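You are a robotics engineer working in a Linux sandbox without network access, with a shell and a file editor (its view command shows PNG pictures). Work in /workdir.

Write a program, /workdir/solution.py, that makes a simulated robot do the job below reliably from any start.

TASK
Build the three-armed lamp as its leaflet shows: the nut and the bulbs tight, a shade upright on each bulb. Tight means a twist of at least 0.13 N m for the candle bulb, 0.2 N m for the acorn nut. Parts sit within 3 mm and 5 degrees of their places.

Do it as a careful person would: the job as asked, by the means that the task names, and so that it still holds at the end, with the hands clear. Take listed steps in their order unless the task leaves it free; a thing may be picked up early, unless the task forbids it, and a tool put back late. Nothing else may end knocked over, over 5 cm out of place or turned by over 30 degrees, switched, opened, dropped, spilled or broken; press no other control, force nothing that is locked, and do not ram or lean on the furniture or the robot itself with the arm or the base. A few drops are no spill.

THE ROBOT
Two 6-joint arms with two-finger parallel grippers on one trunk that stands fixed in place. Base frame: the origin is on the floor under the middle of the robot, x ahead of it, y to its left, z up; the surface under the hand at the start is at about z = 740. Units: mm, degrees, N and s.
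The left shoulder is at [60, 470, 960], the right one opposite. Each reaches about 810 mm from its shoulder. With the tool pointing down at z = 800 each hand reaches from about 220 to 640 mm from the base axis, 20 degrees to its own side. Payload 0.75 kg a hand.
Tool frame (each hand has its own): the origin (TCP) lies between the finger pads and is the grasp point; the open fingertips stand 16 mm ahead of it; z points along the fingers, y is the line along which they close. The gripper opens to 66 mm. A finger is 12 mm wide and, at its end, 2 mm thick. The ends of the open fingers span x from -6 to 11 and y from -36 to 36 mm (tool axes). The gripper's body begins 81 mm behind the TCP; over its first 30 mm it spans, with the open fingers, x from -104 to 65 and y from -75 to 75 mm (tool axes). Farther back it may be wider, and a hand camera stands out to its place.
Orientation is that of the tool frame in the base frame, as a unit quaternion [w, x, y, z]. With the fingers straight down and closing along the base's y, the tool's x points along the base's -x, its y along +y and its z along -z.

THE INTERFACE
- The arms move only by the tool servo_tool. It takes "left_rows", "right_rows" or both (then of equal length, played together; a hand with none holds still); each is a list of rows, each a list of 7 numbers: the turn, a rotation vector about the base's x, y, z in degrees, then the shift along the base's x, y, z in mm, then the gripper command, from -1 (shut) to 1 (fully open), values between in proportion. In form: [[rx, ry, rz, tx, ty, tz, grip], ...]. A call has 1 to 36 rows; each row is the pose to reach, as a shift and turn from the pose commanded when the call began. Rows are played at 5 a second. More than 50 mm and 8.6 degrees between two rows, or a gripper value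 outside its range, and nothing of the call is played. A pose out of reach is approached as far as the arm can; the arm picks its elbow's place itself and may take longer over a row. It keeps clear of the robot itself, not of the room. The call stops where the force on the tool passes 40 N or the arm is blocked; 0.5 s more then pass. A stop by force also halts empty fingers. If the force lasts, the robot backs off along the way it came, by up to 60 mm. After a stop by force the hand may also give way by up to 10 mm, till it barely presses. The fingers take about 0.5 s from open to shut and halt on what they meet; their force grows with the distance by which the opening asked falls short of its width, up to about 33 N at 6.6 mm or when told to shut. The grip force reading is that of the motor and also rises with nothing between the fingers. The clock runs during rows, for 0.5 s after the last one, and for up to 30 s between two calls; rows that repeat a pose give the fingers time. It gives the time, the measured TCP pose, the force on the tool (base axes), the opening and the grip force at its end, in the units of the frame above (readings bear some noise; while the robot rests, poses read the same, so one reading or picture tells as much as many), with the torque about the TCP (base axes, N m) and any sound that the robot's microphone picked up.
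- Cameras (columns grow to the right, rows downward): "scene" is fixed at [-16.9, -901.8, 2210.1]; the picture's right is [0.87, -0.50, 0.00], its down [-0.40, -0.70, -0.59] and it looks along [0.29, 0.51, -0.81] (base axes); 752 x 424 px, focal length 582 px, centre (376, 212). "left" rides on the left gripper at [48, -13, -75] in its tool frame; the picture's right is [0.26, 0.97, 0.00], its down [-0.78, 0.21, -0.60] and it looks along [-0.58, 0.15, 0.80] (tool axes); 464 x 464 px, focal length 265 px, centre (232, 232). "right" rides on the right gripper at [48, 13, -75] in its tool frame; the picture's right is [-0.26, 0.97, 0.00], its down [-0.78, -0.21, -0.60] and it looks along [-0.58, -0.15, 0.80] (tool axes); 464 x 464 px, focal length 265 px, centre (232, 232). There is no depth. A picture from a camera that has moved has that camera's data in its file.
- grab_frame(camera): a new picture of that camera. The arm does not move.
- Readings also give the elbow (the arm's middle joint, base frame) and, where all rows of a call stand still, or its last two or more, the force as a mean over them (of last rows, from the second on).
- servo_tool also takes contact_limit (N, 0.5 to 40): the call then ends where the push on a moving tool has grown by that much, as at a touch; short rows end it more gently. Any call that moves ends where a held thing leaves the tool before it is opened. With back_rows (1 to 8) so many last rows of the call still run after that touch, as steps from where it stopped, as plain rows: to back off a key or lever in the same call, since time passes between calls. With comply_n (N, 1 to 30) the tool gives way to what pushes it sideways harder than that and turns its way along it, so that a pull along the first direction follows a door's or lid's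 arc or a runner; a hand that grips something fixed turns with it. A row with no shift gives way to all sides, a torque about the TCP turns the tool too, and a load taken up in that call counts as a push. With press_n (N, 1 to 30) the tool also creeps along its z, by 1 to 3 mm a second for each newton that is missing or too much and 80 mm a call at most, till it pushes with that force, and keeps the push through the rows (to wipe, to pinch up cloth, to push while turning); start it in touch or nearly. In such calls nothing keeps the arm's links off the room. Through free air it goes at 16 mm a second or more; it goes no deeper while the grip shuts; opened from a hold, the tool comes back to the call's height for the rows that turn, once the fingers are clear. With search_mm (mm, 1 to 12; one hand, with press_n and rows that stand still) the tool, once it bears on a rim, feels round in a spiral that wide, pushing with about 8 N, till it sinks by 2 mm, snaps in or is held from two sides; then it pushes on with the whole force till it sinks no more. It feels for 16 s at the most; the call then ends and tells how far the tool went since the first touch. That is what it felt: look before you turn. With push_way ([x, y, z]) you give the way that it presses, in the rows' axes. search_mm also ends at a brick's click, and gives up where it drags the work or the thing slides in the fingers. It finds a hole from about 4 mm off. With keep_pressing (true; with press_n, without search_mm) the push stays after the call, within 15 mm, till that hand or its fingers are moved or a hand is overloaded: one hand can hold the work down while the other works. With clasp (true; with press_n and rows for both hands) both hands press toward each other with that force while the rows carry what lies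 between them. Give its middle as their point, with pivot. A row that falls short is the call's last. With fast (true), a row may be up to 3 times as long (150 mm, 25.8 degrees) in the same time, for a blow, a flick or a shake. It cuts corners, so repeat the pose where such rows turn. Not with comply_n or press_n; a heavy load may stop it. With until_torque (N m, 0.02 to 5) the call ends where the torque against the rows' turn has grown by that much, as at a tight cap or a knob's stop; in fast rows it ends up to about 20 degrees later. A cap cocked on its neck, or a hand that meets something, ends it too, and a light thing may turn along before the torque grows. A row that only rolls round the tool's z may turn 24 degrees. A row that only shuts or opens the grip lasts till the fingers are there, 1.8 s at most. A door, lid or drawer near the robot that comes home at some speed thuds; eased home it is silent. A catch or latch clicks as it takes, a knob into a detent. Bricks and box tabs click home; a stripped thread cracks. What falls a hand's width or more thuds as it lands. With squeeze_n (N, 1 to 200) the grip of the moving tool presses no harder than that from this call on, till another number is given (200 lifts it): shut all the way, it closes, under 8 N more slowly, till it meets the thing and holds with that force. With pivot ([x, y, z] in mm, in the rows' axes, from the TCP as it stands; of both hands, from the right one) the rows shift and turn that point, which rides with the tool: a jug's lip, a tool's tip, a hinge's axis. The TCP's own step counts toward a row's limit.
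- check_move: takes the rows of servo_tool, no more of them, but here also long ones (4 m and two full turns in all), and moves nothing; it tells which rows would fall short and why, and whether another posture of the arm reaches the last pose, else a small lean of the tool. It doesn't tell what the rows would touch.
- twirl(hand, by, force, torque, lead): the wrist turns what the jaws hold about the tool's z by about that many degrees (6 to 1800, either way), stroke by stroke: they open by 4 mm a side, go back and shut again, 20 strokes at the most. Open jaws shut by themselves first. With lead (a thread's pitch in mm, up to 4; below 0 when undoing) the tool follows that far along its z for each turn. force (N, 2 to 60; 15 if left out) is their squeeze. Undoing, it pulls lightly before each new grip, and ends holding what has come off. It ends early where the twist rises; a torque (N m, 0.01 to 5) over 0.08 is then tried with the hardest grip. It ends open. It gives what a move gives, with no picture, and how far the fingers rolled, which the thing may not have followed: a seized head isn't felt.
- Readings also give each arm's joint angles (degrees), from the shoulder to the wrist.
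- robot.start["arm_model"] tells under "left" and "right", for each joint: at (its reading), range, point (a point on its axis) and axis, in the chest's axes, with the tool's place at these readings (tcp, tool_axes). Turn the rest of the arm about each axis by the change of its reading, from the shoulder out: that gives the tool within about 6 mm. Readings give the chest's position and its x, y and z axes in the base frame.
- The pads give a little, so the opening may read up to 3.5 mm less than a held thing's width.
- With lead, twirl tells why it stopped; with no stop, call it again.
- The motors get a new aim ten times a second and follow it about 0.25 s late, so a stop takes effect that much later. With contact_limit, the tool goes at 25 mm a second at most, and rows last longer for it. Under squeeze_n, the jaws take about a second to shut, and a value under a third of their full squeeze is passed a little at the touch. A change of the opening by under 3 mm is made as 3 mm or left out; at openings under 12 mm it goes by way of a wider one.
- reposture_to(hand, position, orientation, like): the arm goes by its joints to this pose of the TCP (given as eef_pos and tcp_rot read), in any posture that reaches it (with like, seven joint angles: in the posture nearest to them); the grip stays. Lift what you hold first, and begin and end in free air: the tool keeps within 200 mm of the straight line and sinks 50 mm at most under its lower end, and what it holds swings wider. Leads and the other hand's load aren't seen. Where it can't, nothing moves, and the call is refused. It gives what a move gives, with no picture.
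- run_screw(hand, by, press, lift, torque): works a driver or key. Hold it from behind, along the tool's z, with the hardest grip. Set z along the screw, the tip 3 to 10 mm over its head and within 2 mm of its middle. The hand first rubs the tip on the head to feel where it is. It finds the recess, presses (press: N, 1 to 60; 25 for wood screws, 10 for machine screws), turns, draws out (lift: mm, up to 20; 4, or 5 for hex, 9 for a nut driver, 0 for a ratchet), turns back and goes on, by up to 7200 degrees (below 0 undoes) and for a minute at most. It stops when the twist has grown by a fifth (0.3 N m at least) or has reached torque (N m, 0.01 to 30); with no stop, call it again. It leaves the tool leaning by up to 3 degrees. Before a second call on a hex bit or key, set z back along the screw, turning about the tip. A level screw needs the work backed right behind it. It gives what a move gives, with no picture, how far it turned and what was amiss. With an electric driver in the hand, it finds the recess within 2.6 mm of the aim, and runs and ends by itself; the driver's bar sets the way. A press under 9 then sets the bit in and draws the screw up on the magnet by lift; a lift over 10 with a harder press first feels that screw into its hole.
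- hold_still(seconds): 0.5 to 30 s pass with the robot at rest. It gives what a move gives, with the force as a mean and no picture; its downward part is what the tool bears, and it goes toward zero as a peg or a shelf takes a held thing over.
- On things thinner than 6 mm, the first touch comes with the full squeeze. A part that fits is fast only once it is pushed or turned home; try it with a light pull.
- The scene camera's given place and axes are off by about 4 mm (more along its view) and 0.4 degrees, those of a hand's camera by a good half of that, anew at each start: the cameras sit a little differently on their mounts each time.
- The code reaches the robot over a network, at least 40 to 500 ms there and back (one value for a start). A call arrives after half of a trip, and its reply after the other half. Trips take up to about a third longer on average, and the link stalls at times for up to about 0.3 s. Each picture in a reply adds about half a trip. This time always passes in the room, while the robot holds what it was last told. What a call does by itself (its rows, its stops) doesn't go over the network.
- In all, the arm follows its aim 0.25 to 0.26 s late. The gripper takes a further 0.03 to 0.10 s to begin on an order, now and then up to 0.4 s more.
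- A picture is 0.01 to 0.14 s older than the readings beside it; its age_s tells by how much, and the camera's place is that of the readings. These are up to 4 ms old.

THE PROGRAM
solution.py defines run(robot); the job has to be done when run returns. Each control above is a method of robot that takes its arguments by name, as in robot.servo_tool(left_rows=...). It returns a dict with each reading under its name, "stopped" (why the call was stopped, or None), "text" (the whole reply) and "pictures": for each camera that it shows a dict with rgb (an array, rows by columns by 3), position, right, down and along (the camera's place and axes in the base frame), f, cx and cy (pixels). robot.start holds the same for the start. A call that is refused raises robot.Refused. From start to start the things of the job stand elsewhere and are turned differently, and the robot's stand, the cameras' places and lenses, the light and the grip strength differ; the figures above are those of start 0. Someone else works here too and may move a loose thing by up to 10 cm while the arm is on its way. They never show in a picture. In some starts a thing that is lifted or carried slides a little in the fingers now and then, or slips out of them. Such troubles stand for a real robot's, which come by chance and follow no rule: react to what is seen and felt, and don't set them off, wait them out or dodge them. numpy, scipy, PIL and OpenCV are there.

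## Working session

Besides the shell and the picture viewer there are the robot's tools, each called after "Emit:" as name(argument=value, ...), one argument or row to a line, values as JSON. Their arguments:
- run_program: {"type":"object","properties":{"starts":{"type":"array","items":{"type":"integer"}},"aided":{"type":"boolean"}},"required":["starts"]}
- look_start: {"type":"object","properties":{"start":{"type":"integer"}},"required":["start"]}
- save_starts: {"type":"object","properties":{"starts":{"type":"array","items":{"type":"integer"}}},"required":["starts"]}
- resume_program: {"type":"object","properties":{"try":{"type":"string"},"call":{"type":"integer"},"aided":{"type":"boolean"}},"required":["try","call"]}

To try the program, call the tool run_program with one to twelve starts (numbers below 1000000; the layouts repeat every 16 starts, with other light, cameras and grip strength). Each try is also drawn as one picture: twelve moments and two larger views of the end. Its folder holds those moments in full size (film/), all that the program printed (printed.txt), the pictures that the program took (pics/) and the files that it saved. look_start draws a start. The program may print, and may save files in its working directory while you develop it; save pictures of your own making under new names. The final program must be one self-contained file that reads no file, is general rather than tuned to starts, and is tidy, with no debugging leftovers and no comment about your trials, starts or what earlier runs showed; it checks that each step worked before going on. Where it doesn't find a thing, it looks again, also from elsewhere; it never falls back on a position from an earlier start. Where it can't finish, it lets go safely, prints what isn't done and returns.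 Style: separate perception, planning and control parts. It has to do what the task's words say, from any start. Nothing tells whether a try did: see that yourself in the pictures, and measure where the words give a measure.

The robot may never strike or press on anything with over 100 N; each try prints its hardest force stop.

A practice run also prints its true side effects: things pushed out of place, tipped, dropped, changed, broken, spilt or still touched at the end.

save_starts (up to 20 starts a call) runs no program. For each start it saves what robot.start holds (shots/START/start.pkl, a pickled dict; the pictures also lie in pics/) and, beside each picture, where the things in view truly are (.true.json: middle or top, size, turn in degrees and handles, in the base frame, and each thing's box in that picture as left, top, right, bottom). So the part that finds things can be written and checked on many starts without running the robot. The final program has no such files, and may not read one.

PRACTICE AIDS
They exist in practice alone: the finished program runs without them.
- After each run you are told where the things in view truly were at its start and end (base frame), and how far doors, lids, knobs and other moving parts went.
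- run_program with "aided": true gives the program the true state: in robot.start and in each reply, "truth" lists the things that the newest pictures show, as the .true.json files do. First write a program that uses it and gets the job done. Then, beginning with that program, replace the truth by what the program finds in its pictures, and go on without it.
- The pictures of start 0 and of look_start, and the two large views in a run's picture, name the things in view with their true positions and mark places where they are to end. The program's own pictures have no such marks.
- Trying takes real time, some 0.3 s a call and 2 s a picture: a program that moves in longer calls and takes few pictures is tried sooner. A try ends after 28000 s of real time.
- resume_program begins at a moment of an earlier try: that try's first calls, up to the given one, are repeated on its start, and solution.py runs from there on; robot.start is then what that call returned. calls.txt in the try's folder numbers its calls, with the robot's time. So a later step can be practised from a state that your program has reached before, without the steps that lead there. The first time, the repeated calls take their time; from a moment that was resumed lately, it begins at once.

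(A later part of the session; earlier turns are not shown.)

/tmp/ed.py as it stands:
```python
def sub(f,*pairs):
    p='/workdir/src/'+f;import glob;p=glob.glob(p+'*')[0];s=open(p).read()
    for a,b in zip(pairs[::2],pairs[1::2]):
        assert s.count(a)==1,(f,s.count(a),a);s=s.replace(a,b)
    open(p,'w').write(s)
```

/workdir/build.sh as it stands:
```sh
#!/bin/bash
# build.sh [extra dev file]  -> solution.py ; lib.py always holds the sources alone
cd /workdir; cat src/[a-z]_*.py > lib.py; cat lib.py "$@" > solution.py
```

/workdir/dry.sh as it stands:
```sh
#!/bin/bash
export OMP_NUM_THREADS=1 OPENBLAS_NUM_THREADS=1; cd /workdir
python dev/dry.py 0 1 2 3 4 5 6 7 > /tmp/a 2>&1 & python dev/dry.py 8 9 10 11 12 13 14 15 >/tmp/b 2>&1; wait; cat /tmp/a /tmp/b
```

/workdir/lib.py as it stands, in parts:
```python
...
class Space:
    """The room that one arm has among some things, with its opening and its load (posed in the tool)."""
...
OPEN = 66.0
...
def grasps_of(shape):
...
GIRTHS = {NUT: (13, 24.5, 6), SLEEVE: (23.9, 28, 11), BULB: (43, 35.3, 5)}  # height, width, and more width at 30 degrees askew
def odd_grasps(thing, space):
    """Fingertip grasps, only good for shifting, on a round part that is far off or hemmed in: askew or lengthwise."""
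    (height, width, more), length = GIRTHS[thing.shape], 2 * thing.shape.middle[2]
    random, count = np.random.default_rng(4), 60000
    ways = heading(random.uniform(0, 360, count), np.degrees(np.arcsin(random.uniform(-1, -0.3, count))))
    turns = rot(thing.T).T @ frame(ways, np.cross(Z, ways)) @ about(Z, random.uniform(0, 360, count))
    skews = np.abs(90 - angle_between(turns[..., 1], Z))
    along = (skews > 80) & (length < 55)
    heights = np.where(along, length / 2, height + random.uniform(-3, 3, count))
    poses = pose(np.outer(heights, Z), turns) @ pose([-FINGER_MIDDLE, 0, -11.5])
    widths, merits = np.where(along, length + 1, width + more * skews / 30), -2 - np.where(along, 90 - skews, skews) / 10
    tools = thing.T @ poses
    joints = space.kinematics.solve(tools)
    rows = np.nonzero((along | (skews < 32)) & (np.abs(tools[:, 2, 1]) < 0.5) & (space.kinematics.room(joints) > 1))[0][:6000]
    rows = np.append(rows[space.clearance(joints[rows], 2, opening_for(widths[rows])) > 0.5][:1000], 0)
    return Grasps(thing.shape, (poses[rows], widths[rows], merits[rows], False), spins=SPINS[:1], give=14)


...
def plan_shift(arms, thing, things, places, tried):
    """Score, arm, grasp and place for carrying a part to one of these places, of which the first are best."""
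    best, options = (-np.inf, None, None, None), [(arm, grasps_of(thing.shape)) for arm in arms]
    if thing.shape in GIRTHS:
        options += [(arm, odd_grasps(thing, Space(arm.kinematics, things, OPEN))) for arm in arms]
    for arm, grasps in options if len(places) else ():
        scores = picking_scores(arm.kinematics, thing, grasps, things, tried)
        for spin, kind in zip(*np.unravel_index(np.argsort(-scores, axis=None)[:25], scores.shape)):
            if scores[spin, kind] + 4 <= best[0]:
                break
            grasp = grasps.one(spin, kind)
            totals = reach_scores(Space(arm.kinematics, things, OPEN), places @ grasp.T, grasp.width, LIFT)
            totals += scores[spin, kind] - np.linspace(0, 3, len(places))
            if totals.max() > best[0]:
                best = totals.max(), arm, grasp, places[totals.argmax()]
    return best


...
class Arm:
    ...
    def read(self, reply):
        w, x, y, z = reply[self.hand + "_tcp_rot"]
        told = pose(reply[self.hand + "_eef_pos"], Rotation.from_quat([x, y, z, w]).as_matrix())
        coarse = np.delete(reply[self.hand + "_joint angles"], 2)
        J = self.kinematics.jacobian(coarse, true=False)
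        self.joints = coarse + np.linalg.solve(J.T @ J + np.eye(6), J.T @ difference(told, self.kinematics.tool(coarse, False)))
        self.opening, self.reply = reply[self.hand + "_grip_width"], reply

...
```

```bash
cd /workdir && cat src/m_control.py src/j_site.py src/k_leaflet.py; cat dev/h.py
```

```text
# ======================================================================================
# Control: one arm
# ======================================================================================

class Mishap(Exception):
    """A step did not go as planned; the job looks again and retries."""


class Arm:
    """Moves one arm. A joint follows its command only once its friction is taken up; `slack` tracks that."""

    STIFFNESS = np.array([1.2, 4.6, 3.9, 1.05, 2.0, 0.5])  # N m per degree

    def __init__(self, robot, hand):
        self.robot, self.hand = robot, hand
        self.kinematics = Kinematics(hand)
        self.camera = Camera(hand, self.kinematics)
        self.joints = self.opening = self.reply = None
        self.load = self.source = None  # what the hand holds, posed in the tool, and as it lay before
        self.held = 0.0  # the opening at which the load was gripped
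        self.grip, self.slack = 1.0, np.zeros(6)
        self.read(robot.start)
        self.aim, self.pinned = self.joints, False

    def read(self, reply):
        w, x, y, z = reply[self.hand + "_tcp_rot"]
        told = pose(reply[self.hand + "_eef_pos"], Rotation.from_quat([x, y, z, w]).as_matrix())
        coarse = np.delete(reply[self.hand + "_joint angles"], 2)
        J = self.kinematics.jacobian(coarse, true=False)
        self.joints = coarse + np.linalg.solve(J.T @ J + np.eye(6), J.T @ difference(told, self.kinematics.tool(coarse, False)))
        self.opening, self.reply = reply[self.hand + "_grip_width"], reply

    @property
    def tool(self):
        return self.kinematics.tool(self.joints)

    @property
    def carried(self):
        return Thing(self.load.shape, self.tool @ self.load.T)

    @property
    def command(self):
        return self.joints + self.slack

    @property
    def body(self):
        return arm_body(self.kinematics, self.joints, self.opening) + ([self.carried] if self.load else [])

    @property
    def friction(self):
        return np.array([0.28, 1.45 * self.lever(self.joints), 0.42, 0.12, 0.08, 0.2])

    def lever(self, joints):
        """How far out from the shoulder the arm's weight hangs, in m."""
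        _, wrist, tool = self.kinematics.links(joints)
        return sum(norm((point - self.kinematics.shoulder)[..., :2]) for point in (wrist, pos(tool))) / 2000

    def upheld(self, joints):
        """The aim at which the soft joints sag to these angles."""
        return joints - np.multiply.outer(self.lever(joints), [0, 2.55, 0, 0, 0, 0]) - [0, 0, 0.55, 0, 0, 0]

    def rows(self, commands, origin):
        """Rows that step the joints' aim as these commands step from the origin."""
        aims = self.aim + self.upheld(np.vstack([origin, commands])) - self.upheld(origin)
        told, self.aim = self.kinematics.tool(aims, true=False), aims[-1]
        return [[*map(float, step), self.grip] for step in difference(told[1:], told[0])]

    def account(self, commands, reply):
        """Take in a reply: the new readings, and how much of the joints' friction is taken up."""
        before, self.slack = self.joints, np.zeros(6)
        self.read(reply)
        if reply["stopped"] or "out of reach" in reply["text"]:
            self.aim, self.pinned = self.joints, False
            return reply["stopped"] or "out of reach"
        friction = self.friction
        if len(commands) > 3:
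            for command in commands:
                before = np.clip(before, command - friction, command + friction)
            self.slack = commands[-1] - before
        else:
            moved, lag = self.joints - before, np.clip(commands[-1] - self.joints, -friction, friction)
            self.slack = np.where(np.abs(moved) > 0.13, np.sign(moved) * friction, lag)
        return None

    def play(self, commands, **options):
        """Send joint commands as rows; returns why the arm stopped early, if it did."""
        line = np.vstack([self.command, *commands])
        for k in range(0, len(commands), 36):
            piece = line[k + 1:k + 37]
            stopped = self.account(piece, self.robot.servo_tool(**{self.hand + "_rows": self.rows(piece, line[k])}, **options))
            if stopped:
                return stopped
        return None

    def paced(self, dense, pace):
        """Commands along a line of joint angles, one for each row: easing in and out, and leading by the friction."""
        told = self.kinematics.tool(dense, true=False)
        steps = difference(told[1:], told[:-1])
        cost = np.maximum.reduce([norm(steps[:, :3]) / 7.0, norm(steps[:, 3:]) / 36, np.abs(np.diff(dense, axis=0)).max(1) / 10])
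        along = np.concatenate([[0], np.cumsum(cost / pace + 1e-9)])
        weights = np.concatenate([[0.5], np.ones(int(along[-1])), [0.6, 0.25]])
        marks = np.concatenate([[0], np.cumsum(weights)]) / weights.sum() * along[-1]
        joints = np.stack([np.interp(marks, along, joint) for joint in dense.T], 1)
        lead, friction, commands = self.slack, self.friction, []
        for before, after in zip(joints, joints[1:]):
            lead = np.clip(lead + 7 * (after - before), -friction, friction)
            commands.append(after + lead)
        return commands

    def follow(self, waypoints, pace=1.0):
        """Go through free air along joint waypoints; returns whether the arm got to their end."""
        self.pin()
        commands = [command for a, b in zip([self.joints, *waypoints], waypoints)
                    for command in self.paced(np.linspace(a, b, 40), pace)]
        stopped = self.play(commands + commands[-1:])
        if stopped and stopped != "out of reach":
            raise Mishap(f"the {self.hand} arm was stopped on its way: {stopped}")
        self.rest(waypoints[-1])
        return travel(self.joints, waypoints[-1]) < 60

    def rest(self, goal):
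        """Wait while the arm is still catching up with its goal."""
        for _ in range(4):
            before = self.joints
            if travel(before, goal) < 12:
                return
            self.play([self.command])
            if travel(before, self.joints) < 1.5:
                return

    def slide(self, goal, pace=0.4, **options):
        """Take the tool straight to a pose; returns why it stopped early, if it did."""
        start = self.tool
        dense = self.kinematics.solve(nudged(start, np.linspace(0, 1, 20)[:, None] * difference(goal, start)))
        if not np.abs(np.diff(dense, axis=0)).max() < 20:
            raise Mishap(f"the {self.hand} arm cannot go straight there")
        commands = self.paced(dense, pace)
        return self.play(commands + commands[-1:], **options)

    def glide(self, goal, pace=0.4):
        """Slide where nothing should be in the way."""
        stopped = self.slide(goal, pace)
        if stopped and stopped != "out of reach":
            raise Mishap(f"the {self.hand} arm was stopped: {stopped}")

    def settle(self, goal, point=np.zeros(3), tolerance=(1.0, 1.0, 1.0), tries=7):
        """Creep up to a pose until a point of the tool is within tolerance: in turn, sideways and in height."""
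        target, centre = self.kinematics.solve(goal), pose(point)
        if np.isnan(target).any():
            raise Mishap(f"the {self.hand} arm cannot reach that far")
        for k in range(tries + 1):
            error = difference(goal @ centre, self.tool @ centre)
            miss = np.max(np.array([norm(error[:3]), norm(error[3:5]), abs(error[5])]) / tolerance)
            if miss < 1 + 0.08 * k or k == tries:
                return miss
            step = target - self.joints
            lead = np.where(np.abs(step) < 0.08, self.slack, np.sign(step) * self.friction)
            self.creep(self.joints + 0.9 * step + self.slack + 0.8 * (lead - self.slack))

    def creep(self, command):
        """Go to a joint command close by, in as few rows as that takes."""
        self.play(np.linspace(self.command, command, int(np.abs(command - self.command).sum() / 4) + 2)[1:])

    def bear_down(self, depth):
        """Aim that far below where the arm stands, so that it is drawn neither up nor aside as its wrist rolls."""
        lower = np.linalg.lstsq(self.kinematics.jacobian(self.joints), np.array([0, 0, 0, 0, 0, -depth]), rcond=0.01)[0]
        self.creep(self.command + self.upheld(self.joints + lower) - self.aim)

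    def haul(self, tools, force):
        """Pull what the fingers hold along tool poses, leading the soft joints by what that force bends them."""
        path = self.kinematics.solve(tools)
        leads = [np.degrees(self.kinematics.jacobian(joints)[3:].T @ force) / 1000 / self.STIFFNESS for joints in path]
        commands = [*np.linspace(self.command, path[0] + leads[0], 6)[1:], *(path + leads), *[path[-1] + leads[-1]] * 3]
        if self.play(commands):
            return
        self.slack = commands[-1] - self.joints
        self.play(np.linspace(self.command, self.joints, 5)[1:])

    def open_to(self, opening):
        self.grip = float(np.clip(opening / 33 - 1, -1, 1))
        if abs(opening - self.opening) > 2:
            self.play([self.command] * 2)

    def shut(self, force):
        self.grip = -1.0
        self.play([self.command] * 6, squeeze_n=force)

    def press(self, force, rows=5, **options):
        """Creep down until the tool pushes with that force."""
        self.play([self.command] * rows, press_n=force, push_way=[0, 0, -1], **options)
        self.aim, self.pinned, self.slack = self.joints, False, np.zeros(6)

    def pin(self):
        """In free air, tell the robot its aim outright after a stop or a press has changed it."""
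        if self.pinned:
            return
        self.aim = self.upheld(self.command)
        told = self.kinematics.tool(self.aim, true=False)
        x, y, z, w = Rotation.from_matrix(rot(told)).as_quat().tolist()
        self.read(self.robot.reposture_to(hand=self.hand, position=pos(told).tolist(), orientation=[w, x, y, z],
                                          like=np.insert(self.joints, 2, 0).tolist()))
        self.pinned = True

    @property
    def rolled(self):
        """The wrist's roll, counted the way that threads tighten."""
        return self.joints[5] * self.kinematics.signs[5]

    @property
    def twist(self):
        """The torque that resists a tightening roll, with the wrist's friction in it."""
        return -dot(np.array(self.reply[self.hand + "_torque"]), axis_z(self.tool))

    def roll(self, by, step=22.0, **options):
        """Turn the wrist's last joint alone; returns why it stopped early, if it did."""
        slack, end = self.slack, self.command + np.eye(6)[5] * by * self.kinematics.signs[5]
        stopped = self.play([*np.linspace(self.command, end, int(np.ceil(abs(by) / step)) + 1)[1:], end], **options)
        if not stopped:
            self.slack = np.append(slack[:5], self.slack[5])
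        return stopped

    def picture(self):
        data = self.robot.grab_frame(camera=self.hand)["pictures"][self.hand]
        return Picture(self.camera, data, self.joints, self.opening)


# ======================================================================================
# Planning: where the lamp is built, and how the heavy column slides there
# ======================================================================================

HOLDERS = SOCKETS @ HOLDER
SHOULDERS = np.array([Kinematics(hand).shoulder[:2] for hand in HANDS])
BASE_RADIUS = 69.5
FARTHEST_THREAD = 578.0


def thread_reach(sites):
    """How far the farthest thread lies from its nearer shoulder: threads are turned from straight above."""
    threads = apply(sites, np.vstack([pos(HOLDERS), Z]))[..., None, :2]
    return norm(threads - SHOULDERS).min(-1).max(-1)


def segment_distance(points, a, b):
    """For each segment on the table's plane, its distance from the nearest of the points."""
    points, a, b = points[:, :2], a[..., None, :2], b[..., None, :2]
    along = np.clip(dot(points - a, b - a) / np.maximum(dot(b - a, b - a), 1e-9), 0, 1)
    return norm(points - a - along[..., None] * (b - a)).min(-1)


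def way_gap(thing, start, sites):
    """The gap between a thing and the column's base as that slides from the start to each site."""
    return segment_distance(apply(thing.T, thing.shape.points[:80]), pos(start), pos(sites)) - BASE_RADIUS


def arms_gap(thing, sites):
    """The gap, seen from above, between a thing and the lamp's arms at each site."""
    holders = apply(sites, pos(HOLDERS))
    return segment_distance(apply(thing.T, thing.shape.points[:40]), pos(sites)[..., None, :], holders).min(-1) - 23


def choose_site(column, fixed, loose, table):
    """The column's best pose to build on: in reach of both hands, with few parts in the way."""
    spots = np.stack(np.meshgrid(np.arange(290, 470, 10), np.arange(-200, 201, 10), column.T[2, 3]), -1).reshape(-1, 3)
    turns = np.arange(-60, 61, 7.5)
    sites = pose(spots[:, None], about(Z, turns) @ rot(column.T)).reshape(-1, 4, 4)
    turned, ways = np.abs(np.tile(turns, len(spots))), norm(pos(sites) - pos(column.T))
    sites, turned, ways = np.concatenate([sites, column.T[None]]), np.append(turned, 0), np.append(ways, 0)
    moves = ways > 0
    reach, edge = thread_reach(sites) + 6 * moves, -table.distance(pos(sites)) - BASE_RADIUS
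    usable = (reach < FARTHEST_THREAD) & (turned <= 0.3 * ways) & (edge > -12 + 12 * moves) & (sites[:, 0, 3] > 310)
    sites, turned, ways, moves, reach, edge = (a[usable] for a in (sites, turned, ways, moves, reach, edge))
    costs = 3.0 * moves + ways / 150 + turned / 40 + (np.maximum(reach - 530, 0) / 28) ** 2 + ramp(edge, 20, 0)
    farther = ramp(norm(pos(sites)[:, None, :2] - SHOULDERS).max(1), 560, 670)
    costs += farther * (2 + 1.5 * sum(thing.shape is ARM and axis_z(thing.T)[2] < 0.8 for thing in loose))
    for shade in (thing for thing in loose if thing.shape is SHADE):
        shoulder = SHOULDERS[norm(SHOULDERS - shade.middle[:2]).argmin()]
        costs += ramp(norm(apply(sites, pos(HOLDERS))[..., :2] - shoulder), 690, 710).sum(1)
    costs += 0.6 * ramp(table.distance(apply(sites, pos(HOLDERS))).max(1), -40, 20)
    for thing in fixed:
        needed = np.minimum(12, way_gap(thing, column.T, column.T) - 1)
        gaps = way_gap(thing, column.T, sites)
        costs += np.where(gaps < needed, np.inf, 1.5 * ramp(gaps, 30, 12) * moves)
        costs += 6 * ramp(arms_gap(thing, sites), 40, 0) * (thing.shape not in STANDING)
    for thing in loose:
        blocks = np.maximum(ramp(way_gap(thing, column.T, sites), 24, 18) * moves, ramp(arms_gap(thing, sites), 40, 5))
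        costs += blocks * (2.0 if thing.shape in (ARM, SHADE) else 1.3)
    return sites[costs.argmin()] if np.isfinite(costs).any() else None


def creep_off(tools, poses):
    """How far the fingers may slide on the column as they drag it along these poses; pushing at its hub, they do not."""
    lengthwise = np.cross(tools[:, :3, 1], Z)
    pulls = dot(np.diff(pos(poses), axis=0, prepend=pos(poses)[:1]), lengthwise)
    outward = dot(pos(tools @ pose([FINGER_MIDDLE, 0, 8])) - pos(poses), lengthwise)
    return np.cumsum(np.abs(pulls) * (outward * np.sign(pulls) > -10))


def plan_haul(arms, column, things, site):
    """The arm and grasp with which the column gets farthest towards the site, and its poses on the way."""
    step = difference(site, column.T)
    poses = nudged(column.T, np.linspace(0, 1, int(norm(step[3:]) / 6) + 3)[:, None] * step)
    grasps, best = grasps_of(COLUMN), (-np.inf, None)
    for arm in arms:
        space = Space(arm.kinematics, things, OPEN)
        scores = reach_scores(space, column.T @ grasps.poses, grasps.widths, 0) + grasps.merits
        outward = unit(pos(column.T)[:2] - arm.kinematics.shoulder[:2])
        scores += 5 * abs(dot(outward, unit(step[3:5])))
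        for k in np.nonzero(np.isfinite(scores))[0]:
            tools = poses @ grasps.poses[k]
            joints, retreats = (arm.kinematics.solve(tools @ pose(-Z * back)) for back in (0, STAND_OFF))
            fine = (np.minimum(arm.kinematics.room(joints), arm.kinematics.room(retreats)) > 2) & (np.abs(joints - retreats).max(1) < 40)
            fine[1:] &= np.abs(np.diff(joints, axis=0)).max(1) < 8
            fine &= space.clearance(joints, 14, opening_for(grasps.widths[k])) > 10
            fine &= creep_off(tools, poses) < 1.3 * grasps.widths[k]
            count = int(np.cumprod(fine).sum())
            score = scores[k] + 14 * count / len(poses)
            if count >= min(len(poses), 4) and score > best[0]:
                best = score, (arm, grasps.one(0, k), poses[:count])
    return best[1]


def in_the_way(thing, start, site):
    """Whether a loose part would be hit by the sliding column, or be left under the lamp's arms."""
    slides = norm(pos(site) - pos(start)) > 0
    return slides and way_gap(thing, start, site) < 16 or arms_gap(thing, site) < 18


def out_of_reach(arms, part, fixed, site):
    """Whether a part, far from the arms or close to the site, would be hard to pick up once the lamp has grown there."""
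    if norm(part.middle[:2] - SHOULDERS).min() < 600 and norm((part.middle - pos(site))[:2]) > 220:
        return False
    lamp = [Thing(COLUMN, site)] + [Thing(ARM, T) for T in site @ SOCKETS]
    if part.shape in (BULB, SHADE):
        lamp += [Thing(BULB, T) for T in site @ HOLDERS @ pose(Z * 35)]
    return all(picking_scores(arm.kinematics, part, grasps_of(part.shape), fixed + lamp, []).max() < -3 for arm in arms)


def resting_height(thing):
    return thing.middle[2] - apply(thing.T, thing.shape.points)[:, 2].min()


def spare_places(thing, things, table, start, site, shoulders, count):
    """Poses for a part, lying as it does now, on free table handy to one of the shoulders; best first.

    They keep clear of the column's way from its start to its site.
    """
    spots = np.stack(np.meshgrid(np.arange(240, 680, 20), np.arange(-700, 701, 20), TABLE_Z + 12), -1).reshape(-1, 3)
    size = norm(apply(thing.T, thing.shape.points)[:, :2] - thing.middle[:2]).max()
    way = spread(pos(start), pos(site), 10)
    gaps = [-table.distance(spots) - 25, segment_distance(way, spots, spots) - BASE_RADIUS - 12, norm((spots - pos(site))[:, :2]) - 160]
    gaps += [segment_distance(apply(other.T, other.shape.points), spots, spots) for other in things]
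    gaps = np.minimum.reduce(gaps) - size
    reach = norm(spots[:, None, :2] - shoulders).min(1)
    costs = norm(spots - thing.middle) / 250 - np.minimum(gaps, 55) / 10 + 6 * ramp(reach, 480, 720) + 3 * ramp(reach, 380, 260)
    spots, chosen = spots[gaps > 10][np.argsort(costs[gaps > 10])], []
    while len(spots) and len(chosen) < count:
        chosen.append(spots[0] + Z * (resting_height(thing) - 12))
        spots = spots[norm(spots - spots[0]) > 70]
    middles = pose(np.reshape(chosen, (-1, 1, 3)), about(Z, [0, 45, -45, 90, -90, 135, -135, 180]) @ rot(thing.T))
    return (middles @ pose(-thing.shape.middle)).reshape(-1, 4, 4)


# ======================================================================================
# Planning: the leaflet's steps
# ======================================================================================

class Thread:
    """A part that is screwed down by `length`, gripped from above at `height`, until it bears `twist` (N m)."""

    def __init__(self, length, pitch, height, width, twist):
        self.length, self.pitch, self.height, self.width, self.twist = length, pitch, height, width, twist


class Step:
    """Parts of one shape go to seats posed in their anchors: `depth` down from first touch, pressed with `force`.

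    `aim` is how nearly a part has to be lined up over its seat, and `fit` how near to it a seated one is seen.
    """

    def __init__(self, shape, anchor, seats, depth, force, thread=None, aim=(1.8, 1.3, 4), fit=(5, 3.5, 3)):
        self.shape, self.anchor, self.seats = shape, anchor, np.reshape(seats, (-1, 4, 4))
        self.depth, self.force, self.thread, self.aim, self.fit = depth, force, thread, np.array(aim), np.array(fit)

    def free_seats(self, column):
        """Pairs of anchor and seat that still want a part."""
        return [(anchor, seat) for anchor in column.family if anchor.shape is self.anchor for seat in self.seats
                if not any(rider.shape is self.shape and norm(pos(rider.T) - pos(anchor.T @ seat)) < 20 for rider in anchor.riders)]

    def misfit(self, T, seat):
        """How far a part is from its seat: turned, sideways and higher."""
        step = difference(T, seat)
        turned = angle_between(axis_z(T), axis_z(seat)) if self.shape.round else norm(step[:3])
        return np.array([turned, norm(step[3:5]), step[5]])

    def is_seated(self, T, seat, leeway=1.0):
        """Whether a part is at its seat, or farther down its thread."""
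        error = self.misfit(T, seat)
        return bool((error < self.fit * leeway).all() and error[2] > -6 - (self.thread.length if self.thread else 0))


STEPS = [Step(ARM, COLUMN, SOCKETS, 20.4, 10),
         Step(COVER, COLUMN, pose(Z * 108.4), 23.6, 8),
         Step(NUT, COLUMN, pose(Z * 133), 0.0, 4, Thread(8.0, 1.25, 17.5, 24.5, 0.2), fit=(9, 4, 3)),
         Step(SLEEVE, ARM, HOLDER, 48.0, 6, fit=(7, 5, 3.5)),
         Step(BULB, ARM, HOLDER @ pose(Z * 42), 6.0, 6, Thread(7.5, 2.6, 49.0, 35.3, 0.13), fit=(12, 6, 3)),
         Step(SHADE, BULB, pose(Z * 13.5), 75.5, 0, aim=(3.5, 2.2, 6), fit=(5, 4, 3.5))]


# ---------------- dev harness
import pickle,time,os,sys,traceback,types,resource
np.set_printoptions(precision=2,suppress=True,linewidth=220)
cv2.setNumThreads(1)
SH={s.name:s for s in (LEAFLET,COLUMN,SHADE,ARM_RACK,BULB_RACK,SLEEVE_BOARD,ARM,COVER,BULB,SLEEVE,NUT,HOLDER_ON_PAN)}
LOG=open('log.txt','w');CALLS=[];SPY=[None];SHOTS=[];NSHOT=[0]
def log(*a):
    s=SPY[0];print(f'{s.n:4d}' if s else '',*[round(float(x),2) if isinstance(x,(float,np.floating)) else x for x in a],file=LOG,flush=True)
class Spy:
    def __init__(s,r,n=0):s.r=r;s.n=n;s.start=r.start;s.Refused=r.Refused;s.last=r.start;s.truth=None;SPY[0]=s
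    def __getattr__(s,k):
        f=getattr(s.r,k)
        def g(**kw):
            s.n+=1;o=f(**kw)
            if k!='grab_frame' and k!='check_move':s.last=o
            if o.get('truth'):s.truth=o['truth']
            CALLS.append((s.n,k,{a:(np.array(b,np.float32) if 'rows' in a else b) for a,b in kw.items()},{a:b for a,b in o.items() if a not in('pictures','text')}))
            opts={a:b for a,b in kw.items() if 'rows' not in a};snd=[v for a,v in o.items() if 'sound' in a and v]
            if k=='servo_tool' and (o.get('stopped') or 'out of reach' in o['text'] or snd or 'search_mm' in kw):log('      call',opts,'|',o.get('stopped'),snd,'|',brief(o))
            return o
        return g
def brief(o):
    return ' / '.join(l for l in o['text'].split('\n') if not l.startswith(('left_','right_','chest','clock')))[:300]
MOD=sys.modules['sol']=types.ModuleType('sol')
for _k,_v in list(globals().items()):
    if isinstance(_v,type) and _v.__module__==__name__:_v.__module__='sol';setattr(MOD,_k,_v)
class Pk(pickle.Pickler):
    def persistent_id(s,o):
        if isinstance(o,Shape) and o.name in SH:return o.name
        if isinstance(o,Spy):return 'robot'
        if isinstance(o,Grain):
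            if not os.path.exists('grain.pkl'):pickle.dump((o.cell,o.values,o.weights),open('grain.pkl','wb'))
            return 'grain'
def mark(job):
    s=SPY[0]
    with open(f'{s.n}.ck','wb') as f:Pk(f).dump(job)
    log('---- mark clock',s.last['clock'],'cpu',int(time.process_time()),'mem',resource.getrusage(0).ru_maxrss//1024)
    if STOP(job):raise KeyboardInterrupt
def restore(path,spy):
    class U(pickle.Unpickler):
        def persistent_load(s,k):return spy if k=='robot' else Grain(*pickle.load(open(os.path.dirname(path)+'/grain.pkl','rb'))) if k=='grain' else SH[k]
    return U(open(path,'rb')).load()
def overlay(p,things,size=300,focus=None,radius=None,label=''):
    focus=things[0].middle if focus is None else focus;radius=radius or max(things[0].shape.radius,35)
    c,d=p.project(np.array(focus));h=np.clip(radius/max(d,20)*p.focal*1.15,15,232);s=size/2/h;c=np.clip(c,h,464-h)
    M=np.array([[s,0,size/2-s*c[0]],[0,s,size/2-s*c[1]]]);im=cv2.warpAffine(p.rgb,M,(size,size),flags=cv2.INTER_CUBIC)
    for t in things:
        S=Sighting(t,p,[o for o in things if o is not t])
        if len(S.points)<2:continue
        S.search(t.T,2);r=S.residuals(t.T)[0];ok=(abs(r)<1)&(S.strength>0.4)
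        for (u,v),k in zip(p.project(apply(t.T,S.points))[0]*s+M[:,2],ok):cv2.circle(im,(int(u*8),int(v*8)),6,(0,255,0) if k else (255,0,0),-1,cv2.LINE_AA,3)
    im=cv2.rotate(im,cv2.ROTATE_180) if rot(p.T)[2,1]>0 else im
    cv2.putText(im,label,(2,12),0,0.45,(255,255,0));os.makedirs('ov',exist_ok=True);NSHOT[0]+=1
    cv2.imwrite(f'ov/{SPY[0].n if SPY[0] else 0:04d}_{NSHOT[0]:03d}.jpg',im[...,::-1])
def note(*a,pictures=(),things=(),trace=False):
    if a:log(*a)
    if trace:log('      at',' < '.join(f'{f.name}' for f in traceback.extract_tb(sys.exc_info()[2])[::-1]))
    for p in pictures:overlay(p,things,label=f'{SPY[0].n if SPY[0] else 0} {str(a[0]).strip()} {p.camera.hand}')
def of(c,shape):return [t for t in c.things if t.shape is shape]
STOP=lambda job:False
RESUME=None
_run,_Job=run,Job
def run(robot):
    global Job
    spy=Spy(robot,RESUME[1] if RESUME else 0)
    try:
        if RESUME:
            job=restore(f'/workdir/runs/{RESUME[0]}/{RESUME[1]}.ck',spy);Job=lambda r:job
        _run(spy)
    except KeyboardInterrupt:print('stopped')
    except Exception:log(traceback.format_exc());print(traceback.format_exc()[-500:])
    log('END clock',spy.last['clock'],'cpu',int(time.process_time()))
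    pickle.dump(CALLS,open('calls.pkl','wb'))
```

```bash
cd /workdir && sleep 420; cat /tmp/a /tmp/b | cut -c1-300
```

```text
0 65s 47 m 166 pics buLv coRv nuR~v HL[350  10] arL arL arLv arL> coR nuR slL slR slR buL buL buL shR shR shR  
1 42s 50 m 166 pics coLv nuL~v HR[360  30] HL[360  30] arL arL arL(-6)> coL nuL slR slR slR buL buL buL(-4) shR shR shR  
2 53s 50 m 168 pics shRv HR[330 -40] HR[330 -40] HR[330 -40] arL arL arL(-5)> coR nuR slR slR slR buL buL buL shR shR shR  
3 44s 50 m 168 pics arLv arLv HL[360  20] HR[360  20] arL arL arL> coR nuL slR slR slR buL buL buL shR shR shRv shR  
4 73s 51 m 168 pics nuR~v buL~v coLv HL[320  30] arL arL> arL(-4)> coL nuR slR slR slR buL buL buL shR shR shR  
5 37s 42 m 158 pics HL[350  30] arL arL arL coR nuR slR slR slL buL buL buL(-3)> shR shR shR  
6 42s 53 m 175 pics slLv nuL~v HL[370  90] HL[370  90] arL arL arL(-5)> coL nuL slR slL slL buL buL buL shR shR(-4) shL shR  
7 56s 61 m 186 pics buLv arLv coLv HL[360  80] HL[360  80] HL[360  80] HL[360  80] arL arL(-6)> arL(-12)>> coL nuR slR slR slR buL buL buL shR shR shRv shR  
8 46s 44 m 158 pics nuR~v buR~(-5)v HR[320  80] arL arL arL coR nuR slR slR slR buL buR buL shR shR shR  
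9 58s 58 m 176 pics arRv buLv coRv HL[330 -10] HR[330 -10] HR[330 -10] arR arL(-4)> arL(-7)> coR nuL slL slR slR buL buL buL shR shR shR  
10 72s 65 m 182 pics buLv nuL~v HL[370 190] arL(-13)>> arL(-13)>> arL(-14)>> coL nuL slL [gap -4.0 in withdraw] slR slL buL buL buL shL shR shR [room -0.5 in line_up]  
11 56s 55 m 172 pics slRv coLv HR[370  20] arL arL> arL(-7)> coL nuR slR slR slR buL buL buL(-4)> shR shR shRv shR  
12 48s 48 m 156 pics slLv HR[320 -30] arL arL arL coR nuL slL slR slR buL buL buL shR shR shR  
13 52s 53 m 170 pics slLv buRv nuR~v buL~(-9)v HR[370 -30] arL arL> arL(-4)> coL nuR slR slR slL buL buL buR shR shR shR  
14 51s 49 m 168 pics buLv buRv coRv HR[330 -20] arL arL> arL(-4)> coR nuR slR slR slR buR buL buL shR shR shR  
```

```bash
cd /workdir && cat dev/dry.py; cat /tmp/dry.out | tail -2 | cut -c1-300
```

```text
"""dry run of the planning: python dev/dry.py layouts..."""
import os,sys,pickle,time,traceback,types
os.chdir('/tmp')
exec(open('/workdir/lib.py').read())
np.set_printoptions(precision=1,suppress=True,linewidth=220)
SH={s.name:s for s in (LEAFLET,COLUMN,SHADE,ARM_RACK,BULB_RACK,SLEEVE_BOARD,ARM,COVER,BULB,SLEEVE,NUT,HOLDER_ON_PAN)}
LAY=pickle.load(open('/workdir/dev/layouts.pkl','rb'));START=pickle.load(open('/workdir/shots/0/start.pkl','rb'))
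V=int(os.environ.get('V',0));OUT=[];JOB=[None];STAT={}
def log(*a):
    s=' '.join(str(round(float(x),1) if isinstance(x,(float,np.floating)) else x) for x in a)
    if V:print(s,flush=True)
def note(*a,pictures=(),things=(),trace=False):
    k=str(a[0]).strip()
    if k in('fetch','hand over','haul','MISHAP','tighten') or V>1:log(*a)
    if k=='fetch':OUT.append(a[1][:2]+a[3][0].upper()+('~' if round(a[7],1)!=a[7] or a[7] in(36.85,48.8) else '')+(f'({a[5].max():.0f})' if a[5].max()<-3 else ''))
    if k=='hand over':OUT[-1]+='>'
    if k=='haul':OUT.append('H'+a[1][0].upper()+str(a[6][:2].round().astype(int)))
    if k=='MISHAP':OUT.append(f'[{a[1]}]')
    if trace:log('      at',' < '.join(f'{f.name}' for f in traceback.extract_tb(sys.exc_info()[2])[::-1]))
def mark(job):pass
def _follow(s,w,pace=1.0):
    STAT['travel']+=sum(travel(a,b) for a,b in zip([s.joints,*w],w));s.joints=np.array(w[-1]);return True
def _slide(s,goal,pace=0.4,**o):
    start=s.tool;dense=s.kinematics.solve(nudged(start,np.linspace(0,1,20)[:,None]*difference(goal,start)))
    if not np.abs(np.diff(dense,axis=0)).max()<20:raise Mishap(f"the {s.hand} arm cannot go straight there")
    if s.kinematics.room(dense).min()<-0.5:OUT.append(f'[room {s.kinematics.room(dense).min():.1f} in {sys._getframe(2).f_code.co_name}]')
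    c=JOB[0].cell;g=Space(s.kinematics,c.things+c.other(s).body,s.opening).clearance(dense).min()
    if g<0.3:OUT.append(f'[gap {g:.1f} in {sys._getframe(2).f_code.co_name}]');log(OUT[-1])
    s.joints=dense[-1]
def _settle(s,goal,*a,**k):
    q=s.kinematics.solve(goal)
    if np.isnan(q).any():raise Mishap('cannot reach')
    s.joints=q;return 0.5
def _open(s,o):s.opening=float(o)
W=[0]
def _shut(s,f):s.opening=W[0]
def _press(s,f,rows=5,**o):
    if TARGET[0] is not None:s.joints=s.kinematics.solve(TARGET[0]@inverse(s.load.T))
def _haul(s,tools,f):s.joints=s.kinematics.solve(tools[-1])
def _roll(s,by,step=22,**o):s.joints=s.joints+np.eye(6)[5]*by*s.kinematics.signs[5]
Arm.follow,Arm.slide,Arm.settle,Arm.open_to,Arm.shut,Arm.press,Arm.haul,Arm.roll=_follow,_slide,_settle,_open,_shut,_press,_haul,_roll
Arm.pin=lambda s:None;Arm.bear_down=lambda s,d:None;Arm.twist=0.0
def _snap(c,arm):STAT['pics']+=1;return types.SimpleNamespace(tool=arm.tool,T=arm.camera.place(arm.joints),camera=arm.camera)
Cell.snap=_snap;Cell.refit=lambda *a,**k:True
_view=Cell.view
def view(c,*a,**k):
    r=_view(c,*a,**k)
    if not r:OUT.append(f'[no view in {sys._getframe(1).f_code.co_name}]')
    return r
Cell.view=view
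def measure_load(cell,arm):return [cell.snap(arm),cell.snap(cell.other(arm))]
_go_round=go_round
def go_round(arm,tool,width):W[0]=float(width);return _go_round(arm,tool,width)
TARGET=[None];_lower=lower
def lower(cell,arm,step,anchor,seat,target):
    TARGET[0]=target
    try:return _lower(cell,arm,step,anchor,seat,target)
    finally:TARGET[0]=None
def verify(t,*a):return Thing(t.shape,t.T)
def stroke(arm,thread,idle):return 0.35
def look_again(cell):cell.wary=False;cell.spots=[]
_put=put_down
def put_down(cell,arm,goal):
    t=arm.source;_put(cell,arm,goal);t.move_to(goal);OUT[-1]+='v'
if 'review' in dir(Job):Job.review=lambda s:True
def make(n):
    job=Job(types.SimpleNamespace(start=START));c=job.cell;things,tb=LAY[n]
    c.things=[Thing(SH[k],T) for k,T in things];c.backdrop=types.SimpleNamespace(table=Hull(CLOTH,tb))
    for a in c.arms:a.joints=SURVEY[-1].copy()
    JOB[0]=job;OUT.clear();STAT.update(travel=0,pics=0);return job
if __name__=='__main__':
  import io,contextlib
  for n in map(int,sys.argv[1:]):
    job=make(n);t=time.time()
    try:
        with contextlib.redirect_stdout(sys.stdout if V else io.StringIO()):job.work()
    except Exception:traceback.print_exc()
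    print(n,f'{time.time()-t:.0f}s',int(STAT['travel']/1000),'m',STAT['pics'],'pics',' '.join(OUT),'UNDONE' if job.undone() else '',job.undone() or '',flush=True)
```

```bash
cd /workdir && cat > /tmp/p.py <<'EOF'
exec(open('/tmp/ed.py').read())
sub('i_', '''    best, options = (-np.inf, None, None, None), [(arm, grasps_of(thing.shape)) for arm in arms]
    if thing.shape in GIRTHS:
        options += [(arm, odd_grasps(thing, Space(arm.kinematics, things, OPEN))) for arm in arms]
    for arm, grasps in options if len(places) else ():
        scores''', '''    best = -np.inf, None, None, None
    for odd, arm in itertools.product((False, True), arms) if len(places) else ():
        if odd and (best[0] > -4 or thing.shape not in GIRTHS):
            break
        grasps = odd_grasps(thing, Space(arm.kinematics, things, OPEN)) if odd else grasps_of(thing.shape)
        scores''',
'''np.where(along, length + 1, width + more * skews / 30), -2 - np.where''', '''np.where(along, length + 1, width + more * skews / 30), -4 - np.where''')
EOF
python /tmp/p.py && ./build.sh dev/h.py && timeout 575 ./dry.sh | cut -c1-300
```

```text
0 53s 47 m 166 pics buLv coRv nuR~(-5)v HL[350  10] arL arL arLv arL> coR nuR slL slR slR buL buL buL shR shR shR  
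1 41s 50 m 166 pics coLv nuL~v HR[360  30] HL[360  30] arL arL arL(-6)> coL nuL slR slR slR buL buL buL(-4) shR shR shR  
2 50s 50 m 168 pics shRv HR[330 -40] HR[330 -40] HR[330 -40] arL arL arL(-5)> coR nuR slR slR slR buL buL buL shR shR shR  
3 50s 50 m 168 pics arLv arLv HL[360  20] HR[360  20] arL arL arL> coR nuL slR slR slR buL buL buL shR shR shRv shR  
4 64s 50 m 168 pics coLv buRv nuRv HL[320  30] arL arL> arL(-4)> coL nuR slR slR slR buR buL buL shR shR shR  
5 42s 42 m 158 pics HL[350  30] arL arL arL coR nuR slR slR slL buL buL buL(-3)> shR shR shR  
6 52s 52 m 175 pics slLv nuLv HL[370  90] HL[370  90] arL arL arL(-5)> coL nuL slR slL slL buL buL buL shR shR(-4) shL shR  
7 54s 61 m 186 pics buLv arLv coLv HL[360  80] HL[360  80] HL[360  80] HL[360  80] arL arL(-6)> arL(-12)>> coL nuR slR slR slR buL buL buL shR shR shRv shR  
8 36s 44 m 158 pics nuRv buR~(-7)v HR[320  80] arL arL arL coR nuR slR slR slR buL buR buL shR shR shR  
9 49s 58 m 176 pics arRv buLv coRv HL[330 -10] HR[330 -10] HR[330 -10] arR arL(-4)> arL(-7)> coR nuL slL slR slR buL buL buL shR shR shR  
10 60s 65 m 182 pics buLv nuLv HL[370 190] arL(-13)>> arL(-13)>> arL(-14)>> coL nuL slL [gap -4.0 in withdraw] slR slL buL buL buL shL shR shR [room -0.5 in line_up]  
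11 59s 55 m 172 pics slRv coLv HR[370  20] arL arL> arL(-7)> coL nuR slR slR slR buL buL buL(-4)> shR shR shRv shR  
12 53s 48 m 156 pics slLv HR[320 -30] arL arL arL coR nuL slL slR slR buL buL buL shR shR shR  
13 55s 53 m 170 pics slLv buRv nuRv buL~(-11)v HR[370 -30] arL arL> arL(-4)> coL nuR slR slR slL buL buL buR shR shR shR  
14 54s 49 m 168 pics buLv buRv coRv HR[330 -20] arL arL> arL(-4)> coR nuR slR slR slR buR buL buL shR shR shR  
15 89s 61 m 186 pics arLv slRv coLv HL[360  80] nuL~(-9)v arL(-4)> arL(-12)>> arL(-13)>> coL nuL slR slR slR buL buL buL(-3)> [no view in hand_over] [no way was found for the right arm]v buL shR shR shR  
 
```

```bash
cd /workdir && rm -rf /tmp/src_bak6 && cp -r src /tmp/src_bak6 && ./build.sh dev/h.py && python -c "import ast;ast.parse(open('solution.py').read())" && df -h /workdir | tail -1
```

```text
/dev/vda        252G  3.9G   78G   5% /
```

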